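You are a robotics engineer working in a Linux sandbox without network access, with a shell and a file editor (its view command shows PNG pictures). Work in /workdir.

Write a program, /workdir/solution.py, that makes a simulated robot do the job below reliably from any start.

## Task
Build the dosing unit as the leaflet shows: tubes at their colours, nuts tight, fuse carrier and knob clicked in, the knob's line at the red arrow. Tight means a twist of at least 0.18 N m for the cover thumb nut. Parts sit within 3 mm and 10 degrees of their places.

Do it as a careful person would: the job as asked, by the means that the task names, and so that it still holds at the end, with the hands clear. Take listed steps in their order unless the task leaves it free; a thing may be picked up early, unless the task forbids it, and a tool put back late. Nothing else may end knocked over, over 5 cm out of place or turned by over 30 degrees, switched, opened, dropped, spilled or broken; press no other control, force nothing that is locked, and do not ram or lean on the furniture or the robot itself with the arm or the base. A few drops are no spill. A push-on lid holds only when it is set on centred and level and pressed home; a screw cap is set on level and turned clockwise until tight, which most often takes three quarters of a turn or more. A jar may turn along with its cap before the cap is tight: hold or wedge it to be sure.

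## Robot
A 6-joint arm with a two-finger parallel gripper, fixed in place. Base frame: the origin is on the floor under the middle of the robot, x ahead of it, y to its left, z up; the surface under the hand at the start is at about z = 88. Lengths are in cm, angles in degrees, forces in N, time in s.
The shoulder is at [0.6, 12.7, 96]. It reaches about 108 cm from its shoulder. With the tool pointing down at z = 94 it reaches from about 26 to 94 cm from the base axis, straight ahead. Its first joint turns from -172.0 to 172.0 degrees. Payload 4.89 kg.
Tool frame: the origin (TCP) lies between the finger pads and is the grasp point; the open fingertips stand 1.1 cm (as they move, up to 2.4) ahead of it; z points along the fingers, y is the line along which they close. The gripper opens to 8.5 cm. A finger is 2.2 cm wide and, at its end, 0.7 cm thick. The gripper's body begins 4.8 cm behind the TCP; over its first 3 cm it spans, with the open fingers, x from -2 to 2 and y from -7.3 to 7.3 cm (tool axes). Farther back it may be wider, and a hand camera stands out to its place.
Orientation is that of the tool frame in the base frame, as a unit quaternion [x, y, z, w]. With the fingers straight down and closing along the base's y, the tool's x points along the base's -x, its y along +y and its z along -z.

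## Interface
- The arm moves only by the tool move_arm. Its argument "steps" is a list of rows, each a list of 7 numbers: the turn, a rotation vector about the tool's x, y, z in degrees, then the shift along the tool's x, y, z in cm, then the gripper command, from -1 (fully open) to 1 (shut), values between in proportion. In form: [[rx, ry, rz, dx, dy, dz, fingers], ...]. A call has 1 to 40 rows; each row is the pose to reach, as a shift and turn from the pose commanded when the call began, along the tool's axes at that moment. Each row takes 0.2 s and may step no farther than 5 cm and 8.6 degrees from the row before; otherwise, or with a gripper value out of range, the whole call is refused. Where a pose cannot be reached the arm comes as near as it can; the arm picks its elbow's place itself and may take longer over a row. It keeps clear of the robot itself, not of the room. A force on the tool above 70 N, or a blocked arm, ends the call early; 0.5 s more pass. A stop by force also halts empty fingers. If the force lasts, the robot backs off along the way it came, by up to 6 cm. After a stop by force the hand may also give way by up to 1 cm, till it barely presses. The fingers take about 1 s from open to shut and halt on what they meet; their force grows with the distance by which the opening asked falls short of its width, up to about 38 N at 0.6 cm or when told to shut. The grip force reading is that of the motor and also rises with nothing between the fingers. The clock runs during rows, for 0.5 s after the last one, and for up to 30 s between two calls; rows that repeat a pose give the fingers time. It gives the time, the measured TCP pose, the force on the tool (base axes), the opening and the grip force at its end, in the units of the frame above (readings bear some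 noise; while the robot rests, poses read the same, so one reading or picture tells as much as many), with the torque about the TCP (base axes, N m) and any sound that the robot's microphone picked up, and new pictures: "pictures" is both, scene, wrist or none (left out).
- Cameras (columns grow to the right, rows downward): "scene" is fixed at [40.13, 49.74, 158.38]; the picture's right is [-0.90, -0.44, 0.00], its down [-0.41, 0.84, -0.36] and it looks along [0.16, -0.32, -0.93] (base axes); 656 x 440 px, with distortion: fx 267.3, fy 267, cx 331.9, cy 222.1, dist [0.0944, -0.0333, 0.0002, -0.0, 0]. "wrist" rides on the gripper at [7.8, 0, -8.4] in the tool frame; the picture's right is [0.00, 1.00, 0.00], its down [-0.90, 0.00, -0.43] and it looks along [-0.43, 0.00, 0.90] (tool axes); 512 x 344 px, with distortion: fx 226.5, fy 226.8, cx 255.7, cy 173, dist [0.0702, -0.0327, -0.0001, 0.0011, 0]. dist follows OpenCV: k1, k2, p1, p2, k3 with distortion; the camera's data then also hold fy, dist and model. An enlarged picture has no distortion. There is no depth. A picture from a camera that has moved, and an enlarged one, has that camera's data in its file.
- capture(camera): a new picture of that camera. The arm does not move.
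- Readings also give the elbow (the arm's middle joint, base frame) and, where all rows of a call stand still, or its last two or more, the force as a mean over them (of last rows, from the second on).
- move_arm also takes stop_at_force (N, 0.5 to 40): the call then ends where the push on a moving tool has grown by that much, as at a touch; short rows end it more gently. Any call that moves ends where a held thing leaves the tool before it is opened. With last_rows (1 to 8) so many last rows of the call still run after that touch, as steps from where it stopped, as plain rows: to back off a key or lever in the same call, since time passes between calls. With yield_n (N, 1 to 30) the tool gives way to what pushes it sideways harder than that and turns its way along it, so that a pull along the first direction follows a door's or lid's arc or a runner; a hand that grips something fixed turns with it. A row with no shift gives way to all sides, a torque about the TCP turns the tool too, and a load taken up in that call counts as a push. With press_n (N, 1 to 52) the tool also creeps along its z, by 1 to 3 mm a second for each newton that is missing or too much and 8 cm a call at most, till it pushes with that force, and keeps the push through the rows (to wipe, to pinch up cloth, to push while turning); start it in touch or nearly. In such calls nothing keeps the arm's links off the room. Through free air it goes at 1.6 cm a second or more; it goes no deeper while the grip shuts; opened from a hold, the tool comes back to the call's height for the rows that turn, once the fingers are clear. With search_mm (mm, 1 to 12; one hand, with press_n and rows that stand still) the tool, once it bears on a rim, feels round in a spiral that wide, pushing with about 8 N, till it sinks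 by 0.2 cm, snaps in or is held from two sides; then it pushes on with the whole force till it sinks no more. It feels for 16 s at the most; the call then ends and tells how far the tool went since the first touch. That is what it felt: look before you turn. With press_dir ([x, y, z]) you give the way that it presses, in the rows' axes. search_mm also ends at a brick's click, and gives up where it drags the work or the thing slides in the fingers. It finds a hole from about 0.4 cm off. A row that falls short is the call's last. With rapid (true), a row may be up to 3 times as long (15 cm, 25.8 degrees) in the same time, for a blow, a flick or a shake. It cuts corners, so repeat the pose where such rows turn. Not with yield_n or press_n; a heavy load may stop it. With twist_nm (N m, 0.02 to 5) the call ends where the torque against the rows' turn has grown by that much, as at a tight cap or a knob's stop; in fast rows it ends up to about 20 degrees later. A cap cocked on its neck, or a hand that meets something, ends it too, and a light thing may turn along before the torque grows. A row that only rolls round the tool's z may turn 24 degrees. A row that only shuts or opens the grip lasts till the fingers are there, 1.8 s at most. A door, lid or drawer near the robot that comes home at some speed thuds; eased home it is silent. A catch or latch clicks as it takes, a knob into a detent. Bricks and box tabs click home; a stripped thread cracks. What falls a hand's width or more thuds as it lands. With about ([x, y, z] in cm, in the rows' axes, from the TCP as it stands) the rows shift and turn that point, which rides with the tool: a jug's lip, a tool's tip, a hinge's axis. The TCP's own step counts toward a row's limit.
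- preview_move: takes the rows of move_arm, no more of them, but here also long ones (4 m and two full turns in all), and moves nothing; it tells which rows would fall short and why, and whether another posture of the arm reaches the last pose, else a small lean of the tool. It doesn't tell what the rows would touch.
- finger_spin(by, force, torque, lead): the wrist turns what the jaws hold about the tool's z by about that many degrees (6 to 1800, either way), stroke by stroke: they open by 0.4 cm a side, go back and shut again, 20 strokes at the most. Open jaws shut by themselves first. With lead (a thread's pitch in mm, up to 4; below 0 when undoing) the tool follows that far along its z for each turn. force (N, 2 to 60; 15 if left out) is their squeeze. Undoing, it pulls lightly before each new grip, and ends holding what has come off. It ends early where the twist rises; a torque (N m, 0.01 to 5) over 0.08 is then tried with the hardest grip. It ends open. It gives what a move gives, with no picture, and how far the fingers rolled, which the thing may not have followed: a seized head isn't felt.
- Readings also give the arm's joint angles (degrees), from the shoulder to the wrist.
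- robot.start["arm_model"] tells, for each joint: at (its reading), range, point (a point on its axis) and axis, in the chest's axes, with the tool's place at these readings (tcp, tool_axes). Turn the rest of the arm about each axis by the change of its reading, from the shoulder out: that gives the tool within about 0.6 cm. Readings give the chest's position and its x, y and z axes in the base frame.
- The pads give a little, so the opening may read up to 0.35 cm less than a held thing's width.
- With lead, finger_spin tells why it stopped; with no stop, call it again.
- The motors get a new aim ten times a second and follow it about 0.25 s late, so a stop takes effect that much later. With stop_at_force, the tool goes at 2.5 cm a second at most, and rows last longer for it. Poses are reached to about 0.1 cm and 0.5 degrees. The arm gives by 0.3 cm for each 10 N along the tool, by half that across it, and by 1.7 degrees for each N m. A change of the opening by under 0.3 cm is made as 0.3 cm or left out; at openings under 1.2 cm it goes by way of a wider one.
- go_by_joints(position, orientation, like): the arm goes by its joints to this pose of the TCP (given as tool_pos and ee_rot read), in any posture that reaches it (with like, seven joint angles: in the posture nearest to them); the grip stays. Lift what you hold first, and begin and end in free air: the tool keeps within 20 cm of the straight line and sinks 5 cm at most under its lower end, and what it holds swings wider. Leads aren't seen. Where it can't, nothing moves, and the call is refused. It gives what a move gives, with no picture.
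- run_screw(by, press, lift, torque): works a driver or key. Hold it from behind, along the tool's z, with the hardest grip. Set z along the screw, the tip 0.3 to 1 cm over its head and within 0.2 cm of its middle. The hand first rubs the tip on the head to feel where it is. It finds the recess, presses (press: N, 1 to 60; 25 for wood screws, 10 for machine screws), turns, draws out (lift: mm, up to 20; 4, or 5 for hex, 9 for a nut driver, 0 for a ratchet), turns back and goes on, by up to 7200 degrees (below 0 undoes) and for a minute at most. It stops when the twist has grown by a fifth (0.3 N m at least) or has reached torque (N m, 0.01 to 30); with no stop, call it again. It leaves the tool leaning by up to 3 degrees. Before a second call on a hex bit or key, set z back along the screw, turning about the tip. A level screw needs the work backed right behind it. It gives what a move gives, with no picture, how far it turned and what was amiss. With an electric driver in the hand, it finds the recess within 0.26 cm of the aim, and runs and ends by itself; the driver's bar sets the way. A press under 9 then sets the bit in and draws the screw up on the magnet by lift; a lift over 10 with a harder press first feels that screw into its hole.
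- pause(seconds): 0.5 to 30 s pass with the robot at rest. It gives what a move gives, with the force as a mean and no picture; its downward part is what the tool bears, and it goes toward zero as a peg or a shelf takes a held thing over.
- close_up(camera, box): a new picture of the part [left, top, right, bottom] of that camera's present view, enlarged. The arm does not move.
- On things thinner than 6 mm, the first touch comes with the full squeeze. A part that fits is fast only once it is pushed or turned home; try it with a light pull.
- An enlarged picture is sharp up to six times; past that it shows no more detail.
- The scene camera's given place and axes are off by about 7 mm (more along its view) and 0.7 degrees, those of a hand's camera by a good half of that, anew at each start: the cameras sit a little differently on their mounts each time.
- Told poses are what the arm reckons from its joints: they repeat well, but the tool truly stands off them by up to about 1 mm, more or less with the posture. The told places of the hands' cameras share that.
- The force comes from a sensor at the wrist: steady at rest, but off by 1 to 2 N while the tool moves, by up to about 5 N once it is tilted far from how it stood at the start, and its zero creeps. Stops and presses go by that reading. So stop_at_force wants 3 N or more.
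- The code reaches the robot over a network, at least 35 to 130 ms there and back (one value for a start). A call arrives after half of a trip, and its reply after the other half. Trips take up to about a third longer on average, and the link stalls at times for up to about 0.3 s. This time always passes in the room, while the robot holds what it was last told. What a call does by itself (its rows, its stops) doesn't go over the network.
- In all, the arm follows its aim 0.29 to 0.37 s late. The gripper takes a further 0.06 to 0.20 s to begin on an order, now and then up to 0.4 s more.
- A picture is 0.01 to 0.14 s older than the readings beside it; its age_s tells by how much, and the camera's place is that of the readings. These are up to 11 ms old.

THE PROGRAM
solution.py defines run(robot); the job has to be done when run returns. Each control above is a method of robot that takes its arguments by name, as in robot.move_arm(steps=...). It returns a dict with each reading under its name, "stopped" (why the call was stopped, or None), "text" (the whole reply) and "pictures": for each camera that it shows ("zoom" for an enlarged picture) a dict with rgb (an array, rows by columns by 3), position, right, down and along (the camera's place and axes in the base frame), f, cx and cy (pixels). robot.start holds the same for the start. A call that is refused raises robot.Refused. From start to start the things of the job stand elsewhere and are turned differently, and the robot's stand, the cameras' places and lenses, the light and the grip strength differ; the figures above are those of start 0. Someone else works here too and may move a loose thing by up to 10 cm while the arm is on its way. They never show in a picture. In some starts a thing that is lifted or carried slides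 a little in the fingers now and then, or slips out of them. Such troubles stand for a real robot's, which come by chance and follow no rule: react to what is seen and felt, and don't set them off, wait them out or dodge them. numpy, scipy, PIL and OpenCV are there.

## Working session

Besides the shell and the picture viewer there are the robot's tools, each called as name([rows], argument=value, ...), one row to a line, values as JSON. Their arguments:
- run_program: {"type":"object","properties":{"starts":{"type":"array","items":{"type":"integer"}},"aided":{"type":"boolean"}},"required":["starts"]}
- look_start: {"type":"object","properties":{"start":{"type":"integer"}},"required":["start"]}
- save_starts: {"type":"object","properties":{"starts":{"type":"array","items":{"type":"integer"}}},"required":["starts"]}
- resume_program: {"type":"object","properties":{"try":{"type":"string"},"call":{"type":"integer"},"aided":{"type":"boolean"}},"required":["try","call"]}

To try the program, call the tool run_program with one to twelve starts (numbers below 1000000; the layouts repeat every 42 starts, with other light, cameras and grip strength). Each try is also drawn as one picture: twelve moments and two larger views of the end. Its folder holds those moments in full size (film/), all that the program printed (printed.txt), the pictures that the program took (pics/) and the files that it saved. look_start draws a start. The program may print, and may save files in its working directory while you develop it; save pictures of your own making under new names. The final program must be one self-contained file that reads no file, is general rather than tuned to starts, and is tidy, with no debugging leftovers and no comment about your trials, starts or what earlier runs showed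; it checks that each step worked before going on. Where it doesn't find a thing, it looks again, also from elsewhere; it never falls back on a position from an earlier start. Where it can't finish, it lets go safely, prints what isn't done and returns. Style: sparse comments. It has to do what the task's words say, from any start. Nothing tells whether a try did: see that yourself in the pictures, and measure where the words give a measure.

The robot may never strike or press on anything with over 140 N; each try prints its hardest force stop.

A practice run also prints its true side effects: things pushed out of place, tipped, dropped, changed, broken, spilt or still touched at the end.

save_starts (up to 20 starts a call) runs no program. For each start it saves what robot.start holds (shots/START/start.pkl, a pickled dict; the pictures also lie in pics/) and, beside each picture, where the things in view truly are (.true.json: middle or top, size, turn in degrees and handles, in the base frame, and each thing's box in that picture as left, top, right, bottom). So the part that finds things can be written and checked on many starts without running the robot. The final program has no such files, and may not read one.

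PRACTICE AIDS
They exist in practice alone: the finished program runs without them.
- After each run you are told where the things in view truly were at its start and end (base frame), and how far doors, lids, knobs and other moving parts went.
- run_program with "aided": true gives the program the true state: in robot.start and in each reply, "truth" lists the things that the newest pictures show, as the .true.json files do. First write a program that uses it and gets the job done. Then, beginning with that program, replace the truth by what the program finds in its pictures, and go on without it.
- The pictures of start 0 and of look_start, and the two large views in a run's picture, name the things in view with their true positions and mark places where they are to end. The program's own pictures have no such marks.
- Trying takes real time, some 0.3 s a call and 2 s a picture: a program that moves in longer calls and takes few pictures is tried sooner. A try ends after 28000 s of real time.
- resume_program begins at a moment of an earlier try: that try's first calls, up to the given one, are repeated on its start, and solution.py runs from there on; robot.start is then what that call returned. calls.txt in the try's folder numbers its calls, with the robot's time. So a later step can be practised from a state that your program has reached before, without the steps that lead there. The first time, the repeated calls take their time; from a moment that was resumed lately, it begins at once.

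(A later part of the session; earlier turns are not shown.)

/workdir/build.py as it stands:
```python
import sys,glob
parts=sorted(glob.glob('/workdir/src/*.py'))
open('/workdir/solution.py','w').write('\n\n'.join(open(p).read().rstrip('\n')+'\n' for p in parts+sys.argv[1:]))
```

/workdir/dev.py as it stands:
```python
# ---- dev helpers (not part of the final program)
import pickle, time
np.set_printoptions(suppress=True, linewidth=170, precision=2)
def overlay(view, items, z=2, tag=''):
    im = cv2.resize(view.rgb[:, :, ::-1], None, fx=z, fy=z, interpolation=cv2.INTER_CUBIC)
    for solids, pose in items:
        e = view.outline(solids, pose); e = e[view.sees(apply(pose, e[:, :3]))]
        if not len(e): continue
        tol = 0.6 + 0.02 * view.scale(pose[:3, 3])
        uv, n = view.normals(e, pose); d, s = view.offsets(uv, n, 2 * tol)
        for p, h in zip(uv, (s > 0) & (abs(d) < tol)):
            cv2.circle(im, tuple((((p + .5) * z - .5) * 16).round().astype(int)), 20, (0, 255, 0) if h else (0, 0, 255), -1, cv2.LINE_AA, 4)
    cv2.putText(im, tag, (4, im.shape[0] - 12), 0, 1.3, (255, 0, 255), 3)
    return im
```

```bash
cd /workdir && ls && wc -l src/*.py hooks.py dev.py load.py build.py && cat src/a_geom.py src/b_models.py
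```

```text
build.py
dev.py
exlib.py
hooks.py
load.py
mont.py
pics
pr.sh
runs
shots
showlog.py
solution.py
src
start0
tmp
  246 src/a_geom.py
  111 src/b_models.py
  202 src/c_vision.py
   93 src/d_arm.py
   97 src/e_bench.py
  120 src/f_plan.py
  346 src/g_job.py
   86 hooks.py
   14 dev.py
   29 load.py
    3 build.py
 1347 total
"""Builds the dosing unit. Lengths are in cm, poses are 4x4 matrices."""
import collections
import functools
import itertools

import cv2
import numpy as np
from scipy import ndimage
from scipy.optimize import linprog
from scipy.spatial.transform import Rotation

# ---------------------------------------------------------------- geometry


def shift(x=0.0, y=0.0, z=0.0):
    T = np.eye(4)
    T[:3, 3] = x, y, z
    return T


def turn(axis, degrees):
    T = np.eye(4)
    i, j = {'x': (1, 2), 'y': (2, 0), 'z': (0, 1)}[axis]
    T[i, i] = T[j, j] = np.cos(np.radians(degrees))
    T[j, i] = np.sin(np.radians(degrees))
    T[i, j] = -T[j, i]
    return T


def from_vector(v):
    T = shift(*v[:3])
    T[:3, :3] = Rotation.from_rotvec(v[3:], degrees=True).as_matrix()
    return T


def to_vector(T):
    return np.r_[T[:3, 3], Rotation.from_matrix(T[:3, :3]).as_rotvec(degrees=True)]


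def inv(T):
    return np.linalg.inv(T)


def apply(T, points):
    return np.asarray(points, float) @ T[:3, :3].T + T[:3, 3]


def apply_each(poses, points):
    return points @ np.swapaxes(poses[..., :3, :3], -1, -2) + poses[..., None, :3, 3]


def norm(v):
    return np.linalg.norm(v, axis=-1)


def unit(v):
    return v / (norm(v)[..., None] + 1e-12)


def wrap(degrees, period=360):
    return (degrees + period / 2) % period - period / 2


def heading(v):
    return np.degrees(np.arctan2(v[1], v[0]))


def tilt(T):
    return np.degrees(np.arccos(np.clip(T[..., 2, 2], -1, 1)))


def apart(a, b):
    """The distance and the angle between two poses."""
    return norm(to_vector(inv(a) @ b).reshape(2, 3))


def grid(*axes):
    return np.stack(np.meshgrid(*axes, indexing='ij'), -1).reshape(-1, len(axes))


def span(reach, step):
    return np.arange(-round(reach / step), round(reach / step) + 1) * step


# ---------------------------------------------------------------- solids and their edges


def segment(a, b, step):
    """Edge samples are rows of a point and its tangent."""
    a, b = np.array(a, float), np.array(b, float)
    n = max(1, round(norm(b - a) / step))
    t = (np.arange(n)[:, None] + 0.5) / n
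    return np.c_[a + t * (b - a), np.tile(unit(b - a), (n, 1))]


def arc(x, y, z, r, step, half_angle=np.pi):
    n = max(10, round(2 * half_angle * r / step))
    a = ((np.arange(n) + 0.5) / n * 2 - 1) * half_angle
    return np.c_[x + r * np.cos(a), y + r * np.sin(a), z + 0 * a, -np.sin(a), np.cos(a), 0 * a]


def loop(corners, z, step):
    corners = np.c_[corners, np.full(len(corners), z)]
    return np.vstack([segment(a, b, step) for a, b in zip(corners, np.roll(corners, -1, 0))])


def bend(y, z, r, front, step):
    legs = [segment((front, y + s * r, z), (0, y + s * r, z), step) for s in (-1, 1)]
    return np.vstack(legs + [arc(0, y, z, r, step, np.pi / 2)])


def flanks(path, r, eye):
    """The two outlines of a round bar along a path."""
    side = r * unit(np.cross(path[:, 3:], eye - path[:, :3]))
    return np.vstack([np.c_[path[:, :3] + s * side, s * path[:, 3:]] for s in (-1, 1)])


class Box:
    def __init__(self, x, y, z, fillet=0.0, drawn=True):
        self.lo, self.hi = np.sort(np.array([x, y, z], float)).T
        self.fillet, self.drawn = fillet, drawn

    def holds(self, points):
        return np.ones(points.shape[:-1], bool)

    def contains(self, points):
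        return ((points > self.lo) & (points < self.hi)).all(-1) & self.holds(points)

    def cloud(self, step):
        points = grid(*(np.linspace(a + 0.03, b - 0.03, int((b - a) / step) + 2) for a, b in zip(self.lo, self.hi)))
        return points[self.holds(points)]

    def edges(self, eye, step):
        ends, out = np.array([self.lo + self.fillet, self.hi - self.fillet]), []
        for k, i, j in itertools.product(range(3), (0, 1), (0, 1)):
            a, b = (ends[np.roll([e, i, j], k), range(3)] for e in (0, 1))
            outward = np.roll([0, 2 * i - 1, 2 * j - 1], k)
            normal = unit(outward)
            if np.sum(outward * (eye - a) > 0) == 1:
                normal = unit(np.cross(b - a, eye - a))
                normal *= np.sign(normal @ outward)
            out.append(segment(a + self.fillet * normal, b + self.fillet * normal, step))
        return np.vstack(out)


class Cylinder(Box):
    def __init__(self, r, z, at=(0, 0), bore=0.0, drawn=True):
        super().__init__((at[0] - r, at[0] + r), (at[1] - r, at[1] + r), z, drawn=drawn)
        self.at, self.r, self.bore = np.array(at, float), r, bore

    def holds(self, points):
        d = norm(points[..., :2] - self.at)
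        return (d < self.r - 0.02) & (d > self.bore + 0.02)

    def edges(self, eye, step):
        low, high = self.lo[2], self.hi[2]
        out = [arc(*self.at, z, self.r, step) for z in (low, high)]
        out.append(flanks(segment((*self.at, low), (*self.at, high), step), self.r, eye))
        if self.bore:
            out += [arc(*self.at, z, self.bore, step / 2) for z in (low, high)]
        return np.vstack(out)


class Wall(Box):
    """A U-shaped wall, open towards -x."""

    def __init__(self, y, radii, front, z):
        super().__init__((front, radii[1]), (y - radii[1], y + radii[1]), z)
        self.y, self.radii = y, radii

    def holds(self, points):
        d = np.hypot(np.maximum(points[..., 0], 0), points[..., 1] - self.y)
        return (d > self.radii[0] + 0.01) & (d < self.radii[1] - 0.01)

    def edges(self, eye, step):
        return np.vstack([bend(self.y, z, r, self.lo[0], step) for r in self.radii for z in (self.lo[2], self.hi[2])])


class Mark:
    """A flat outline."""
    drawn = True

    def __init__(self, corners, z):
        self.corners, self.z = np.array(corners, float), z

    def edges(self, eye, step):
        return loop(self.corners, self.z, step / 2)


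def rectangle(x, y, dx, dy):
    return [(x - dx, y - dy), (x + dx, y - dy), (x + dx, y + dy), (x - dx, y + dy)]


class Knurl(Cylinder):
    def __init__(self, r, root, teeth, z, bore=0.0, phase=0.0):
        super().__init__(r, z, bore=bore)
        a = np.radians(phase + (np.arange(teeth)[:, None] + [-0.37, -0.143, 0.143, 0.37]).ravel() * 360 / teeth)
        self.corners = np.tile([root, r, r, root], teeth)[:, None] * np.c_[np.cos(a), np.sin(a)]

    def edges(self, eye, step):
        low, high = self.lo[2], self.hi[2]
        near = high if eye[2] > (low + high) / 2 else low
        out = [loop(self.corners, near, step), flanks(segment((0, 0, low), (0, 0, high), step), self.r, eye)]
        return np.vstack(out + [arc(0, 0, near, self.bore, step / 3)] * bool(self.bore))


class Hose(Wall):
    def __init__(self, radius, r, front, z):
        super().__init__(0, (radius - r, radius + r), front, (z - r, z + r))
        self.radius, self.r, self.z = radius, r, z

    def holds(self, points):
        d = np.hypot(np.maximum(points[..., 0], 0), points[..., 1]) - self.radius
        return np.hypot(d, points[..., 2] - self.z) < self.r - 0.03

    def edges(self, eye, step):
        return flanks(bend(0, self.z, self.radius, self.lo[0], step), self.r, eye)


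class Ring(Mark):
    def __init__(self, r, z, at=(0, 0)):
        self.r, self.z, self.at = r, z, at

    def edges(self, eye, step):
        return arc(*self.at, self.z, self.r, step / 2)


def bodies(solids):
    return [solid for solid in solids if isinstance(solid, Box)]


def cloud(solids, step):
    return np.vstack([solid.cloud(step) for solid in bodies(solids)])


def hidden(solids, points, eye):
    """Which points these solids hide from the eye."""
    solids, ray, out = bodies(solids), eye - points + 1e-9, np.zeros(len(points), bool)
    a, b = (np.array([[s.lo + 0.01 for s in solids], [s.hi - 0.01 for s in solids]])[:, :, None] - points) / ray
    near, far = np.maximum(np.minimum(a, b).max(2), 0), np.minimum(np.maximum(a, b).min(2), 1)
    crossed = (far - near) * norm(ray) > [[1.8 * s.fillet] for s in solids]
    for k in np.flatnonzero(crossed.any(1)):
        hit = crossed[k]
        t = np.linspace(near[k, hit], far[k, hit], 16)[..., None]
        out[hit] |= solids[k].holds(points[hit] + t * ray[hit]).any(0)
    return out
# ---------------------------------------------------------------- the unit, its parts and the hand
# The unit's frame lies on its top at the middle shaft, with x towards the studs.

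PUMPS = {'blue': 11.8, 'pink': 0.0, 'yellow': -11.8}
STUD, PIN = 4.56, 1.8
FUSE_AT, KNOB_AT = (-9.4, 5.9), (-9.4, -5.9)
MAT, TABLE = -4.8, -6.0


def pump(y):
    return [Mark(rectangle(-7.6, y, 0.8, 3.3), 0.024), Cylinder(0.89, (0, 0.06), (0, y)),
            Wall(y, (3.7, 4.2), -4.42, (0, 2.6)), Wall(y, (2.78, 3.7), -4.42, (0, 0.8)),
            Box((-6.24, -4.42), (y - 4.19, y + 4.19), (0, 0.8)), Box((-6.24, -5.98), (y - 4.19, y + 4.19), (0.8, 1.16)),
            Box((-0.4, 0.4), (y - 0.25, y + 0.25), (0.06, 1.96)), Cylinder(0.2, (2.1, 3.1), (0, y)),
            Cylinder(0.63, (0, 2.6), (STUD, y)), Cylinder(0.3, (2.6, 3.92), (STUD, y))]


UNIT = [solid for y in PUMPS.values() for solid in pump(y)] + [
    Cylinder(1.05, (0, 1.15), FUSE_AT, bore=0.687), Cylinder(0.3, (0.2, 1.37), KNOB_AT),
    Mark([(-7.93, -5.9), (-7.33, -6.19), (-7.33, -5.61)], 0.024),
    Box((-11.38, 5.78), (-17.6, 17.6), (MAT, 0), drawn=False)]

ROTOR = [Cylinder(0.83, (0, 2.0)), Mark(rectangle(0, 0, 0.434, 0.284), 2.0)] + [
    solid for s in (-1, 1) for solid in (Box((0.5 * s, 2.4 * s), (-0.6, 0.6), (0, 0.35), 0.06),
                                         Cylinder(0.25, (0.35, 1.78), (PIN * s, 0)))]
ROLLER = [Cylinder(0.9, (0.03, 1.67), bore=0.284)]
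TUBE = [Hose(3.19, 0.44, -4.45, 0.44), Box((-5.84, -4.45), (-3.99, 3.99), (0, 1.65), 0.07)] + [
    Box((-7, -5.84), (2.8 * s, 3.6 * s), (0.05, 0.85), drawn=False) for s in (-1, 1)]
COVER = [Box((-3.995, 5.405), (-4.2, 4.2), (0, 0.3)), Ring(0.257, 0.3), Ring(0.364, 0.3, (STUD, 0)),
         Box((-2.89, -1.71), (-1.5, 1.5), (0.2, 1.7), 0.15)]
NUT = [Knurl(1.323, 1.205, 18, (0, 1.4), bore=0.33)]
KNOB = [Knurl(1.25, 1.138, 14, (0, 1.8), phase=-3), Mark(rectangle(0.624, 0, 0.431, 0.097), 1.8)]
FUSE = [Cylinder(0.645, (0, 1.2)), Cylinder(0.845, (1.2, 2.45))]

BOARD = Box((-11.95, 19.05), (-40, 40), (TABLE, MAT))
EQUIPMENT = [Box((20.4, 45), (-30, -8), (TABLE, -5.5)), Box((21.3, 45), (-28.5, -9.5), (TABLE, -0.5)),
             Box((24, 45), (-28.5, -9.5), (TABLE, 4.5)), Box((19, 45), (-58, -40.5), (TABLE, -5.5)),
             Box((22, 45), (-57, -42.5), (TABLE, 5)), Box((10.3, 23), (-53.5, -45.3), (TABLE, -3.5)),
             Box((22, 45), (-4, 41), (TABLE, 2)), Box((25, 45), (-4, 41), (TABLE, 25)),
             Box((-15, 45), (55, 80), (TABLE, 10))]
SHELF = Box((10.2, 99), (-99, 99), (45.5, 99))


class Kind:
    """A sort of part.

    The pads bear on an upright line that starts at `hold`; `widths` tells its width by the tool's yaw. `looks` are
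    the turns at which it looks different, and `side` those when it lies on its side.
    """

    def __init__(self, name, count, solids, colour, hold, widths, looks, side=None):
        self.name, self.count, self.solids, self.colour, self.widths = name, count, solids, colour, widths
        self.dense, self.sparse = cloud(solids, 0.14), cloud(solids, 0.5)
        self.height, self.size = self.dense[:, 2].max() + 0.03, norm(self.dense[:, :2]).max() + 0.02
        self.line = np.linspace(hold, (*hold[:2], self.height), 12)
        self.anchor = self.line.mean(0)
        self.middle = np.array([0.7, 0, 0.3]) if solids is COVER else self.anchor
        self.flat, self.zoom = self.size > 4, min(self.size + 1.8, 7.5)
        self.rests = [(shift(*-self.middle[:2]), looks)]
        if side:
            self.rests.append((shift(z=self.size) @ turn('y', -90) @ shift(*-self.middle), side))


def across(width, yaws):
    return dict.fromkeys(yaws, width)


# Colours are a hue with its tolerance, then ranges of saturation and of brightness against the unit's case.
TUBE_COLOURS = {'blue': (219, 14, (0.45, 1), (0.2, 2)), 'pink': (339, 12, (0.2, 0.6), (0.3, 2)),
                'yellow': (48, 10, (0.55, 1), (0.3, 2))}
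AROUND, FINELY = range(0, 360, 15), np.arange(84) * 360 / 84
KINDS = {kind.name: kind for kind in (
    *(Kind(name + ' tube', 1, TUBE, colour, (-5.145, 0, 0.75), across(1.4, (-90, 90)), FINELY)
      for name, colour in TUBE_COLOURS.items()),
    Kind('rotor', 3, ROTOR, (23, 9, (0.55, 1), (0.1, 2)), (0, 0, 0.7), {0: 1.6, 180: 1.6, 90: 4.1, -90: 4.1}, range(0, 180, 9)),
    Kind('knob', 1, KNOB, (184, 14, (0.45, 1), (0.1, 2)), (0, 0, 0.5), across(2.4, AROUND), FINELY),
    Kind('fuse', 1, FUSE, (1, 10, (0.55, 1), (0.1, 2)), (0, 0, 1.5), across(1.7, AROUND), [0], range(0, 360, 12)),
    Kind('cover', 3, COVER, (190, 55, (0.035, 0.21), (0.3, 2)), (-2.3, 0, 0.7), across(1.2, (-90, 90)), FINELY),
    Kind('nut', 3, NUT, (0, 180, (0, 0.2), (0, 0.45)), (0, 0, 0.4), across(2.5, range(0, 360, 20)), range(0, 20, 4)),
    Kind('roller', 6, ROLLER, (0, 180, (0, 0.14), (0.35, 2)), (0, 0, 0.8), across(1.78, AROUND), [0], range(-84, 90, 12)))}


def fingertip(width):
    """How far the fingertips stand ahead of the TCP at this opening."""
    return np.sqrt(5.749 ** 2 - (width / 2 - 0.56) ** 2) - 3.33


def hand(width):
    h, t = width / 2, fingertip(width)
    sides = [(Box((-1.14, 1.14), (s * (h - 0.03), s * (h + 0.8)), (t - 3.8, t + 0.02)),
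              Box((-0.75, 0.75), (s * h, s * (h + 1.7)), (t - 5, t - 0.35)),
              Box((-1.5, 1.5), (s * (h + 0.1), s * (h + 2.3)), (t - 7, t - 3.8)),
              Box((-2, 2), (s * h * 0.6, s * 7.3), (-9, t - 5.6))) for s in (-1, 1)]
    return [*sides[0], *sides[1], Box((-3.8, 3.8), (-3.8, 3.8), (-14, -7.2))]


@functools.lru_cache
def fingers(width):
    """Points of the pads, with their rounded corners, and of the linkage behind them."""
    h, t = width / 2, fingertip(width)
    pad = [Box((-x, x), (h, h + y), (t - 3, t - z)) for x, y, z in ((1.12, 0.72, 0.15), (0.7, 1.5, 0.4))]
    linkage = [(h + 1.3, t - 3), (h + 2.6, t - 4.4), (h + 3.2, t - 4.8), (6.3 + h / 6, -6.5 - h / 2)]
    profile = np.vstack([np.linspace(a, b, n) for a, b, n in zip(linkage, linkage[1:], (4, 2, 9))])
    half = np.vstack([cloud(pad, 0.6), grid(span(0.9, 0.45), [h, h + 0.35, h + 0.7], [t])]
                     + [np.c_[x * np.where(profile[:, 1] > t - 4, 0.75, 1.45), profile] for x in span(1, 0.5)])
    return np.vstack([half, half * (1, -1, 1)])


LENS = (7.7, 0, -8.5)
BODY = cloud([Cylinder(4.2, (-22, -7.5)), Box((-1.5, 1.5), (-2, 2), (-7, -1.8)),
              Box((4, 9.2), (-1.6, 1.6), (-12, -7)), Box((-6.3, -4), (-2, 2), (-14, -9))], 1.8)
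```

```bash
cd /workdir && cat src/c_vision.py src/d_arm.py
```

```text
# ---------------------------------------------------------------- fitting models to pictures


def sample(image, uv, mode=cv2.INTER_LINEAR):
    return cv2.remap(image, np.float32(uv), None, mode)


class View:
    """An undistorted picture with its camera and the (solids, pose) pairs that block its sight."""

    def __init__(self, picture, origin=np.eye(4), mount=np.eye(4), blockers=()):
        axes = Rotation.from_matrix(np.array([picture[k] for k in ('right', 'down', 'along')]).T)
        told = from_vector(np.r_[picture['position'], axes.as_rotvec(degrees=True)])
        self.camera, self.blockers = inv(origin) @ told @ mount, list(blockers)
        self.rgb, self.f, self.centre = picture['rgb'], picture['f'], np.array([picture['cx'], picture['cy']])
        self.size = np.array(self.rgb.shape[1::-1])
        self.smooth = cv2.GaussianBlur(np.float32(self.rgb), (0, 0), 1.0)
        self.gx, self.gy = cv2.Sobel(self.smooth, -1, 1, 0) / 8, cv2.Sobel(self.smooth, -1, 0, 1) / 8
        self.light = cv2.GaussianBlur(self.smooth.mean(2), (0, 0), 3) + 40

    @property
    def eye(self):
        return self.camera[:3, 3]

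    def project(self, points):
        p = apply(inv(self.camera), points)
        return p[..., :2] / np.maximum(p[..., 2:], 1e-3) * self.f + self.centre

    def scale(self, point):
        """Pixels per cm at this point."""
        return self.f / norm(point - self.eye)

    def on_plane(self, pixel, z):
        ray = self.camera[:3, :3] @ np.r_[(pixel - self.centre) / self.f, 1]
        return self.eye + ray * (z - self.eye[2]) / min(ray[2], -1e-3)

    def sees(self, points):
        uv = self.project(points)
        seen = ((uv > 4) & (uv < self.size - 5)).all(1)
        for solids, pose in self.blockers:
            seen[seen] = ~hidden(solids, apply(inv(pose), points[seen]), apply(inv(pose), self.eye))
        return seen

    def outline(self, solids, pose, spacing=5):
        """The model's edges that face the camera, in its own frame."""
        eye = apply(inv(pose), self.eye)
        edges = np.vstack([s.edges(eye, spacing / self.scale(pose[:3, 3])) for s in solids if s.drawn])
        return edges[~hidden(solids, edges[:, :3], eye)]

    def normals(self, edges, pose):
        uv = self.project(apply(pose, edges[:, :3]))
        along = unit(self.project(apply(pose, edges[:, :3] + 0.01 * edges[:, 3:])) - uv)
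        return uv, np.c_[-along[:, 1], along[:, 0]]

    def offsets(self, uv, normal, reach):
        """Distance in pixels to the likeliest edge along each normal, and that edge's strength."""
        steps, along = span(reach + 1, 0.5), np.c_[normal[:, 1], -normal[:, 0]]
        line = uv[:, None] + steps[:, None] * normal[:, None]
        gx, gy = (sum(sample(g, line + k * along[:, None], cv2.INTER_CUBIC) for k in (-1.5, 0, 1.5)) / 3
                  for g in (self.gx, self.gy))
        across, askew = (norm(gx * d[:, None, :1] + gy * d[:, None, 1:]) for d in (normal, along))
        strength = ((across - 1.5 * askew) / (sample(self.light, line) + 1e-3))[:, 1:-1]
        before, middle, after = across[:, :-2], across[:, 1:-1], across[:, 2:]
        strength[(middle <= before) | (middle < after) | (strength < 0.012)] = 0
        best = np.arange(len(uv)), np.argmax(np.sqrt(strength) * np.exp(-0.85 * (steps[1:-1] / reach) ** 2), 1)
        a, b, c = before[best], middle[best], after[best]
        return steps[best[1] + 1] + np.clip(0.25 * (a - c) / (a - 2 * b + c - 1e-9), -0.5, 0.5), strength[best]

    def measure(self, solids, pose, reach):
        """Edge offsets, their weights, and their derivatives by the model's and the camera's pose."""
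        edges = self.outline(solids, pose)
        edges = edges[self.sees(apply(pose, edges[:, :3]))]
        if not len(edges):
            return np.zeros(0), np.zeros(0), np.zeros((0, 12))
        uv, normal = self.normals(edges, pose)
        offset, strength = self.offsets(uv, normal, reach)
        relative = inv(self.camera) @ pose
        p = apply(relative, edges[:, :3])
        by_point = self.f / p[:, 2:] * np.c_[normal, -(normal * p[:, :2]).sum(1) / p[:, 2]]
        by_model = by_point @ relative[:3, :3]
        slope = np.c_[by_model, np.radians(np.cross(edges[:, :3], by_model)), -by_point, -np.radians(np.cross(p, by_point))]
        return offset, strength, slope

    def support(self, solids, pose):
        """The share of the model's edges in sight that the picture bears out."""
        tolerance = 0.6 + 0.02 * self.scale(pose[:3, 3])
        offset, strength, _ = self.measure(solids, pose, 2 * tolerance)
        return np.sum((strength > 0) & (np.abs(offset) < tolerance)) / (len(offset) + 2)


def weights(offset, strength, reach):
    return np.minimum(strength / 0.06, 1) / (1 + (4 * offset / reach) ** 2) ** 2


def fit(solids, pose, views, spread, reach=0.3, frame=None):
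    """Refines a pose that is good to `reach`; `spread` is how far it may shift and turn in `frame`."""
    frame = pose if frame is None else frame
    inside, moved, prior = inv(frame) @ pose, np.zeros(6), np.diag(np.array(spread, float) ** -2)
    carry = np.array([to_vector(inv(inside) @ from_vector(1e-4 * e) @ inside) / 1e-4 for e in np.eye(6)]).T
    for share in (1, 0.8, 0.6, 0.4, 0.25, 0.15, 0, 0):
        H, g = prior.copy(), -prior @ moved
        for view in views:
            pixels = max(2.5, share * reach * view.scale(pose[:3, 3]))
            offset, strength, slope = view.measure(solids, pose, pixels)
            J = slope[:, :6] @ carry
            weighted = J.T * weights(offset, strength, pixels) * (2.5 / pixels) ** 2
            H, g = H + weighted @ J, g + weighted @ offset
        moved += np.linalg.solve(H, g)
        pose = frame @ from_vector(moved) @ inside
    return pose


def fit_mount(pose, views):
    """The unit's pose and the wrist camera's error of mounting, from views at several tilts."""
    H, g = np.diag(np.array([2, 2, 2, 0.001, 0.001, 2, 1, 1, 1, 1, 1, 1]) ** -2.0), np.zeros(12)
    jitter = np.diag(np.array([0.03, 0.03, 0.03, 0.1, 0.1, 0.1]) ** -2.0)
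    for view in views:
        for _, seen in scan(UNIT, [pose @ shift(z=z) for z in span(0.8, 0.4)], view, 1.5)[:1]:
            seen = fit(UNIT, seen, [view], [0.5, 0.5, 0.5, 1, 1, 1], 0.4)
            offset, strength, slope = view.measure(UNIT, seen, 2.5)
            own = slope.T * weights(offset, strength, 2.5) * 10 @ slope
            own -= own[:, 6:] @ np.linalg.solve(own[6:, 6:] + jitter, own[6:])
            H, g = H + own, g + own[:, :6] @ to_vector(inv(pose) @ seen)
    step = np.linalg.solve(H, g)
    return pose @ from_vector(step[:6]), from_vector(step[6:])


def edge_field(image, blur):
    """Edge directions as doubled-angle vectors, about 1 long on any clear edge."""
    image = cv2.GaussianBlur(image, (0, 0), blur)
    gx, gy = cv2.Sobel(image, -1, 1, 0) / 8, cv2.Sobel(image, -1, 0, 1) / 8
    xx, yy, xy = (gx * gx).sum(2), (gy * gy).sum(2), (gx * gy).sum(2)
    size, faint = np.sqrt(xx + yy) + 1e-6, 0.05 * (image.mean(2) + 40) / np.hypot(1.3, blur)
    return np.float32(np.dstack([xx - yy, 2 * xy]) / (size * (size + faint))[..., None])


def doubled(normals):
    return np.c_[normals[:, 0] ** 2 - normals[:, 1] ** 2, 2 * normals[:, 0] * normals[:, 1]]


def scan(solids, poses, view, reach, step=0.15, axes=np.eye(3)[:2]):
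    """These poses, each at its best shift along the axes, with their scores, best first."""
    field = edge_field(view.smooth, 0.5 * step * view.scale(poses[0][:3, 3]))
    shifts, found = grid(*[span(reach, step)] * len(axes)) @ axes, []
    for pose in poses:
        edges = view.outline(solids, pose, max(3, 0.35 * view.scale(pose[:3, 3])))
        count = len(edges)
        edges = edges[view.sees(apply(pose, edges[:, :3]))]
        if len(edges) > 8:
            values = sample(field, view.project(apply(pose, edges[:, :3]) + shifts[:, None]))
            score = (values * doubled(view.normals(edges, pose)[1])).sum((1, 2)) / (max(len(edges), count / 2) + 5)
            found.append((score.max(), shift(*shifts[score.argmax()]) @ pose))
    return sorted(found, key=lambda f: -f[0])


def peaks(score, least, spacing):
    found = np.argwhere((score > least) & (score == ndimage.maximum_filter(score, spacing)))
    return found[np.argsort(-score[tuple(found.T)])]


def spot_outlines(view, outlines, z, least, cell=0.15):
    """Places on a level plane where one of these flat outlines shows."""
    axis = span(36, cell)
    plane = (grid(axis, axis, [z]) + [*view.eye[:2], 0]).reshape(len(axis), -1, 3)
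    uv = view.project(plane)
    inside = ndimage.minimum_filter(((uv > 0) & (uv < view.size - 1)).all(2), 7)
    window = ndimage.find_objects(np.uint8(inside))[0]
    field, best = edge_field(sample(view.smooth, uv[window]), 1.0) * inside[window][..., None], 0
    for edges in outlines:
        cells = np.int32(np.round(edges[:, :2] / cell))
        half = np.abs(cells).max()
        kernel = np.zeros((2 * half + 1, 2 * half + 1, 2), np.float32)
        np.add.at(kernel, tuple(cells.T + half), doubled(edges[:, 3:5] * [1, -1]) / len(edges))
        best = np.maximum(best, sum(cv2.filter2D(field[..., k], -1, kernel[..., k], borderType=cv2.BORDER_CONSTANT)
                                    for k in (0, 1)))
    return [plane[window][i, j] for i, j in peaks(best, least, 2 * half)[:25]]


def tinted(image, colour):
    """Which pixels of a white-balanced image have this colour."""
    hue, saturation, value = cv2.split(cv2.cvtColor(image, cv2.COLOR_RGB2HSV))
    middle, tolerance, (s0, s1), (v0, v1) = colour
    return (np.abs(wrap(hue - middle)) <= tolerance) & (s0 <= saturation) & (saturation <= s1) & (v0 <= value) & (value <= v1)


def spot_unit(view, height):
    """Where the dark pump housings on their light case match the picture best."""
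    cell = 0.5
    xs, ys = np.arange(-10.5, 5.1, cell), span(17, cell)
    plan = grid(xs, ys, [0.5])
    dark = np.any([solid.contains(plan) for solid in bodies(UNIT)], 0)
    template = cv2.GaussianBlur(np.float32(~dark).reshape(len(xs), -1), (0, 0), 1.2)
    axis = span(110, cell)
    floor, grey, found = grid(axis, axis, [1]), view.smooth.mean(2), []
    for yaw in range(-90, 91, 5):
        frame = shift(z=height) @ turn('z', yaw)
        image = sample(grey, view.project(apply(frame, floor)).reshape(len(axis), -1, 2))
        score = cv2.matchTemplate(cv2.GaussianBlur(image, (0, 0), 0.8), template, cv2.TM_CCOEFF_NORMED)
        score[cv2.matchTemplate(np.float32(image == 0), np.ones_like(template), cv2.TM_CCORR) > 0.2 * template.size] = 0
        i, j = np.unravel_index(score.argmax(), score.shape)
        found.append((score[i, j], frame @ shift(axis[i] - xs[0], axis[j] - ys[0])))
    return max(found, key=lambda f: f[0])
# ---------------------------------------------------------------- the arm

SHOULDER = (6.0, 0.0, 96.0)
OPEN, ROLL_LIMIT = 8.5, 168


def down(position, yaw, lean=0.0):
    """The tool pointing down, leaning towards `yaw`, which is where its camera looks."""
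    return shift(*position) @ turn('z', yaw) @ turn('y', 180 - lean)


def posture(poses, shoulder):
    """For tool poses: the arm's spare reach, its last joint's angle, and the middles of its wrist joints."""
    x, z = poses[..., :3, 0], poses[..., :3, 2]
    wrist = poses[..., :3, 3] - 24.2 * z
    out = wrist - shoulder
    swing = np.arctan2(out[..., 1], out[..., 0]) - np.arcsin(13.33 / np.maximum(norm(out[..., :2]), 14))
    side = np.stack([-np.sin(swing), np.cos(swing), 0 * swing], -1)
    link = unit(np.cross(z, side))
    joints = np.stack([wrist, wrist - 10 * link, wrist - 10 * link - 13.33 * side], -2)
    roll = np.degrees(np.arctan2((np.cross(x, link) * z).sum(-1), -(link * x).sum(-1)))
    return 81.7 - norm(joints[..., 2, :] - shoulder), roll, joints


class Arm:
    """The robot, with all poses in the frame `origin`."""

    def __init__(self, robot):
        self.robot, self.reply, self.asked = robot, robot.start, OPEN
        self.origin, self.mount, self.heard = np.eye(4), np.eye(4), ''
        self.lens = View(robot.capture(camera='wrist')['pictures']['wrist'])
        self.camera = inv(self.pose) @ self.lens.camera

    @property
    def pose(self):
        axes = Rotation.from_quat(self.reply['ee_rot']).as_rotvec(degrees=True)
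        return inv(self.origin) @ from_vector(np.r_[self.reply['tool_pos'], axes])

    @property
    def shoulder(self):
        return apply(inv(self.origin), SHOULDER)

    @property
    def width(self):
        return self.reply['gripper_width']

    @property
    def roll(self):
        return self.reply['joint angles'][-1]

    def send(self, steps, width=None, **options):
        """Runs steps of shift and turn; tells whether nothing stopped them."""
        self.asked = self.asked if width is None else width
        command = float(np.clip(1 - 2 * self.asked / OPEN, -1, 1))
        self.reply = self.robot.move_arm(steps=[[*np.roll(step, 3).tolist(), command] for step in steps], **options)
        self.heard += ' '.join(line for line in self.reply['text'].splitlines() if line.startswith('heard'))
        return not self.reply['stopped']

    def move(self, *goals, width=None, step=4.5, rest=0, **options):
        """Moves in straight lines through the goals; tells whether nothing stopped it."""
        path = [self.pose]
        for goal in goals or path[:]:
            v = to_vector(inv(path[-1]) @ goal)
            n = int(max(norm(v[:3]) / step, norm(v[3:]) / 8)) + 1
            path += [path[-1] @ from_vector(v * (k + 1) / n) for k in range(n)]
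        now, later, back = path[1:35], path[35:], inv(self.pose)
        if not self.send([to_vector(back @ pose) for pose in now + now[-1:] * rest], width, **options):
            return False
        if apart(self.pose, now[-1])[0] > 2.5:
            return False
        return not later or self.move(*later, step=step, rest=rest, **options)

    def spin(self, degrees, width, step=23, lead=0.0, **options):
        """Sets the opening, then rolls about the tool's axis, advancing by `lead` each turn."""
        angles = np.linspace(0, degrees, int(abs(degrees) / step) + 2)
        return self.send([[0, 0, lead * a / 360, 0, 0, a] for a in angles], width, **options)

    def look(self, point=None, radius=None, blockers=()):
        """A picture from the wrist, enlarged about a point if one is given."""
        size = self.lens.size
        box = 0, 0, *size
        if point is not None:
            self.lens.camera = self.pose @ self.camera @ self.mount
            depth = max(apply(inv(self.lens.camera), point)[2], 1)
            half = size * np.clip(radius * self.lens.f / depth / size[1], 1 / 12, 1 / 2)
            middle = np.clip(self.lens.project(point), half, size - half)
            box = *(middle - half), *(middle + half)
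        picture = self.robot.close_up(camera='wrist', box=[float(v) for v in box])['pictures']['zoom']
        return View(picture, self.origin, self.mount, [(hand(self.width), self.pose), *blockers])

    def overview(self):
        height, width = self.robot.start['pictures']['scene']['rgb'].shape[:2]
        return View(self.robot.close_up(camera='scene', box=[0, 0, width, height])['pictures']['zoom'], self.origin)
```

```bash
cd /workdir && cat src/e_bench.py src/f_plan.py
```

```text
# ---------------------------------------------------------------- finding the parts


class Part:
    def __init__(self, kind, pose, support=1.0):
        self.kind, self.pose, self.support = kind, pose, support
        self.at, self.model = apply(pose, kind.middle), (kind.solids, pose)

    def covers(self, point, margin=0.5):
        return norm((apply(self.pose, self.kind.sparse) - point)[:, :2]).min() < margin


def ground(points, margin=0.0):
    xy = points[..., :2]
    return np.where(((xy > BOARD.lo[:2] - margin) & (xy < BOARD.hi[:2] + margin)).all(-1), MAT, TABLE)


def tippings(kind, pose):
    """How a flat part may lie tipped over the board's edge about here."""
    feet, middle = apply(pose, kind.sparse[kind.sparse[:, 2] < 0.6]), apply(pose, kind.sparse.mean(0))
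    rows, poses = np.c_[(feet - middle)[:, :2], np.ones(len(feet))], []
    for margin, share in ((0, 0), (0, 0.5), (0.7, 0)):
        floor = ground(feet, margin)
        if np.ptp(floor):
            a, b, z = linprog([*share * rows[floor == TABLE, :2].mean(0), 1], -rows, -floor, bounds=(None, None)).x
            if 0.02 < np.hypot(a, b) < 0.5:
                slope = from_vector(np.r_[middle[:2], z, np.degrees([b, -a, 0])])
                poses.append(slope @ shift(*-middle[:2], -pose[2, 3]) @ pose)
    return poses


def distinct(scored, count):
    poses = []
    for _, pose in scored:
        if len(poses) < count and all(np.any(apart(pose, other) > (1, 30)) for other in poses):
            poses.append(pose)
    return poses


class Finder:
    def __init__(self, white):
        self.white = white

    def tint(self, kind, view, point):
        """How much of the picture about this point has the kind's colour."""
        radius = (2.6 if kind.name == 'cover' else 0.55) * view.scale(point)
        ring = np.clip(view.project(point) + arc(0, 0, 0, radius, 1)[:, :2], 0, view.size - 1)
        return tinted(sample(view.smooth, ring[None]) / self.white, kind.colour).mean()

    def leads(self, kind, view):
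        """Points where a part of this kind may be."""
        if kind.name == 'cover':
            plate = np.c_[rectangle(0, 0, 4.7, 4.2), np.zeros(4)]
            outlines = [loop(size * apply(turn('z', yaw), plate)[:, :2], 0, 0.2)
                        for yaw in range(0, 180, 4) for size in (0.955, 1)]
            pixels = [view.project(p) for p in spot_outlines(view, outlines, MAT + 0.3, 0.25) if self.tint(kind, view, p) > 0.8]
        elif kind.name in ('roller', 'nut'):
            rims = spot_outlines(view, [arc(0, 0, 0, kind.size, 0.1)], MAT + kind.height, 0.25)
            pixels = [view.project(p - (0, 0, 0.4)) for p in rims if self.tint(kind, view, p) > 0.5]
        else:
            mask = np.uint8(tinted(view.smooth / self.white, kind.colour))
            _, _, stats, middles = cv2.connectedComponentsWithStats(mask)
            pixels = [middle for middle, area in zip(middles[1:], stats[1:, cv2.CC_STAT_AREA])
                      if area > (4 if kind.flat else 0.7) * view.scale(view.on_plane(middle, MAT)) ** 2]
        rise = kind.middle[2]
        return [view.on_plane(pixel, ground(view.on_plane(pixel, MAT + rise)) + rise) for pixel in pixels]

    def examine(self, kind, view, lead):
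        """The part of this kind that best explains the picture about a lead, if any does."""
        pixel, found = view.project(lead), []
        for floor, (rest, yaws) in itertools.product((MAT, TABLE), kind.rests):
            at = view.on_plane(pixel, floor + apply(rest, kind.middle)[2])
            if floor not in (ground(at, -1), ground(at, 1)):
                continue
            poses = [shift(*at[:2], floor) @ turn('z', yaw) @ rest for yaw in yaws]
            if kind.flat:
                found += self.fit_flat(kind, view, distinct(scan(kind.solids, poses, view, 1.5, 0.3), 4))
                continue
            for pose in distinct(scan(kind.solids, poses, view, 1.05), 2):
                pose = fit(kind.solids, pose, [view], [0.3, 0.3, 0.02, 0.1, 0.1, 10], frame=pose @ inv(rest))
                if floor in (ground(apply(pose, kind.middle), margin) for margin in (-0.6, 0.6)):
                    found.append(pose)
        parts = [Part(kind, pose, view.support(kind.solids, pose)) for pose in found
                 if self.tint(kind, view, apply(pose, kind.middle)) > 0.35]
        return max(parts, key=lambda part: part.support, default=None)

    @staticmethod
    def fit_flat(kind, view, level):
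        poses = []
        for pose in level:
            for rest in [pose] + tippings(kind, pose):
                seen = view.on_plane(view.project(pose[:3, 3]), rest[2, 3])
                poses += [shift(*seen - rest[:3, 3]) @ rest @ turn('z', yaw) for yaw in (-3, 0, 3)]
        poses = distinct(scan(kind.solids, poses, view, 0.6, 0.2), 2) if poses else []
        for reach in (0.5, 0.25):
            poses = [fit(kind.solids, pose, [view], [0.3, 0.3, 0.2, 2, 2, 3], reach) for pose in poses]
        return poses
# ---------------------------------------------------------------- choosing grips and routes

APPROACH_GAP, RELEASE_GAP, STANDOFF = 1.0, 0.6, 4.0


class Relief:
    """Height maps of all that stands on the bench, for keeping the hand clear of it."""
    CELL, CORNER, SHAPE = 0.15, np.array([-60, -80]), np.array([700, 1060])
    fixed = None

    def __init__(self, parts, shoulder):
        if Relief.fixed is None:
            Relief.fixed = np.full(self.SHAPE, TABLE, np.float32)
            for solid in [BOARD, *EQUIPMENT, *bodies(UNIT)]:
                top = grid(*(np.arange(a + 0.03, b, 0.1) for a, b in zip(solid.lo[:2], solid.hi[:2])), [solid.hi[2]])
                self.stamp(Relief.fixed, top[solid.holds(top)])
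        self.near, self.shoulder = Relief.fixed.copy(), shoulder
        for part in parts:
            self.stamp(self.near, apply(part.pose, part.kind.dense))
        self.close, self.wide = (cv2.dilate(self.near, cv2.getStructuringElement(cv2.MORPH_ELLIPSE, (n, n))) for n in (5, 15))

    def cells(self, points):
        index = np.clip(np.int32((points[..., :2] - self.CORNER) / self.CELL), 0, self.SHAPE - 1)
        return index[..., 0], index[..., 1]

    def stamp(self, heights, points):
        np.maximum.at(heights, self.cells(points), points[:, 2])

    def above(self, heights, points):
        return points[..., 2] - heights[self.cells(points)]

    def reachable(self, poses, slack=0.0):
        spare, roll, joints = posture(poses, self.shoulder)
        out = joints[..., 0, :2] - self.shoulder[:2]
        shelf = norm(joints - np.clip(joints, SHELF.lo, SHELF.hi)).min(-1)
        sideways = np.abs((poses[..., :3, 2] * unit(joints[..., 1, :] - joints[..., 2, :])).sum(-1))
        return ((spare > 1 - slack) & (np.abs(roll) < ROLL_LIMIT + 5 * slack) & (norm(out) > 27 - slack) & (shelf > 8 - slack)
                & (sideways < 0.8 + slack / 10) & ((poses[..., :2, 2] * unit(out)).sum(-1) > -0.6 - slack / 10))

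    def cost(self, poses, width, caution=1.0):
        """How awkward these tool poses are; infinite where the arm can't take them."""
        lean, cost = 180 - tilt(poses), np.full(len(poses), np.inf)
        ok = (lean < 78) & (np.abs(poses[:, 2, 1]) < 0.45)
        ok[ok] = self.reachable(poses[ok]) & self.reachable(shift(z=STANDOFF) @ poses[ok])
        body = self.above(self.wide, apply_each(poses[ok], BODY)).min(1)
        ok[ok] = body > 0.5
        points = apply_each(poses[ok], fingers(width))
        near, close, wide = (self.above(heights, points) for heights in (self.near, self.close, self.wide))
        tight = 8 * np.maximum(0.3 - near.min(1), 0) + (close < 0).any(1) + 6 * (close < 0).mean(1) + 6 * (wide < 0).mean(1)
        cost[ok] = (np.where(near.min(1) > 0.1, caution * tight, np.inf) + np.maximum(2 - body[body > 0.5], 0)
                    + lean[ok] / 20 + 10 * np.abs(poses[ok, 2, 1]))
        return cost

    def obscured(self, poses, point):
        """Whether something stands between the hand's camera and a point."""
        rays = point + np.linspace(0.1, 1, 30)[:, None] * (apply_each(poses, np.array([LENS])) - point)
        return (self.above(self.wide, rays) < 0).any(1)

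    def route(self, start, goal, load, margin=1.5):
        """The lowest clear way up, across and down, turning the way that the wrist allows."""
        swing, ways = wrap(heading(goal[:, 1]) - heading(start[:, 1])), []
        rest = to_vector(inv(start) @ turn('z', -swing) @ goal) * [0, 0, 0, 1, 1, 1]
        lowest = min(start[2, 3], goal[2, 3])
        for height, yaw in itertools.product(np.arange(lowest, max(lowest + 1, 15)), (swing, swing - np.copysign(360, swing))):
            count = int(max(apart(start, goal)[0] / 4, (abs(yaw) + norm(rest)) / 7.5)) + 1
            path = np.array([turn('z', t * yaw) @ start @ from_vector(t * rest) for t in np.linspace(0, 1, 3 * count + 1)])
            path[:, :3, 3] = np.linspace(*(np.maximum(T[:3, 3], (-np.inf, -np.inf, height)) for T in (start, goal)), len(path))
            for _ in range(3):
                spare, roll, joints = posture(path, self.shoulder)
                out = joints[:, 0, :2] - self.shoulder[:2]
                path[:, :2, 3] += (np.minimum(spare - 0.8, 0) + np.maximum(27 - norm(out), 0))[:, None] * unit(out)
            if np.abs(np.diff(roll)).max() < 90:
                room = self.above(self.wide, apply_each(path, np.vstack([BODY, load]))).min(1)
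                ends = self.above(self.wide, apply_each(np.array([start, goal]), np.vstack([BODY, load]))).min()
                if count == 1 and room.min() > ends - 0.3:
                    return [goal]
                ways.append((min(room.min(), margin) - 3 * (not self.reachable(path, 1).all()), path[::3]))
                if ways[-1][0] >= margin:
                    break
        path = max(ways, key=lambda way: way[0])[1]
        return [path[0], *path, path[-1], goal]


def grips(kind, leans):
    """Poses of the fingertips about a part's anchor, with a cost that grows as the pads cover less of it."""
    found = []
    for lean in leans:
        for aside, deep in itertools.product(span(0.6 if lean else 0, 0.2), np.arange(0.1, 0.9, 0.15)):
            tips = down((0, 0, 0), 0, lean) @ shift(aside, 0, deep)
            x, _, z = apply(inv(tips), kind.line - kind.anchor).T
            share = np.mean((np.abs(x) < 0.95) & (z < -0.05))
            if share > 0.45:
                found.append((7 * (1 - share) + 1.5 * abs(aside) + 0.3 * deep, tips))
    return found


Plan = collections.namedtuple('Plan', 'cost part grip width goal')
NO_PLAN = Plan(np.inf, None, None, None, None)


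def best_plan(relief, part, goals, leans, tool):
    """The cheapest way to take a part from where it is to one of the goals."""
    kind, goals, best = part.kind, np.array(goals), NO_PLAN
    for (weakness, tips), width in itertools.product(grips(kind, leans), sorted(set(kind.widths.values()))):
        holds = np.array([shift(*kind.anchor) @ turn('z', yaw) @ tips @ shift(z=-fingertip(width))
                          for yaw in kind.widths if kind.widths[yaw] == width])
        picks = part.pose @ holds
        costs = weakness + width + relief.cost(picks, width + APPROACH_GAP) + 0.3 * (1 - picks[:, :3, 1] @ tool[:3, 1])
        costs += 2 * relief.obscured(shift(z=STANDOFF) @ picks, apply(part.pose, kind.anchor))
        if tilt(part.pose) > 60:
            costs[np.abs(picks[:, 2, 1]) > 0.2] = np.inf
        any_turn = len(goals) > 12
        for k in np.argsort(costs)[:1 if any_turn else None]:
            if costs[k] < best.cost:
                places = goals @ holds[k]
                rolls = posture(np.array([picks[k], *places]), relief.shoulder)[1]
                totals = costs[k] + relief.cost(places, width + RELEASE_GAP, 0.3) + np.abs(rolls[1:] - rolls[0]) / 600
                if totals.min() < best.cost:
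                    best = Plan(totals.min(), part, holds[k], width, goals[totals.argmin()])
    return best
```

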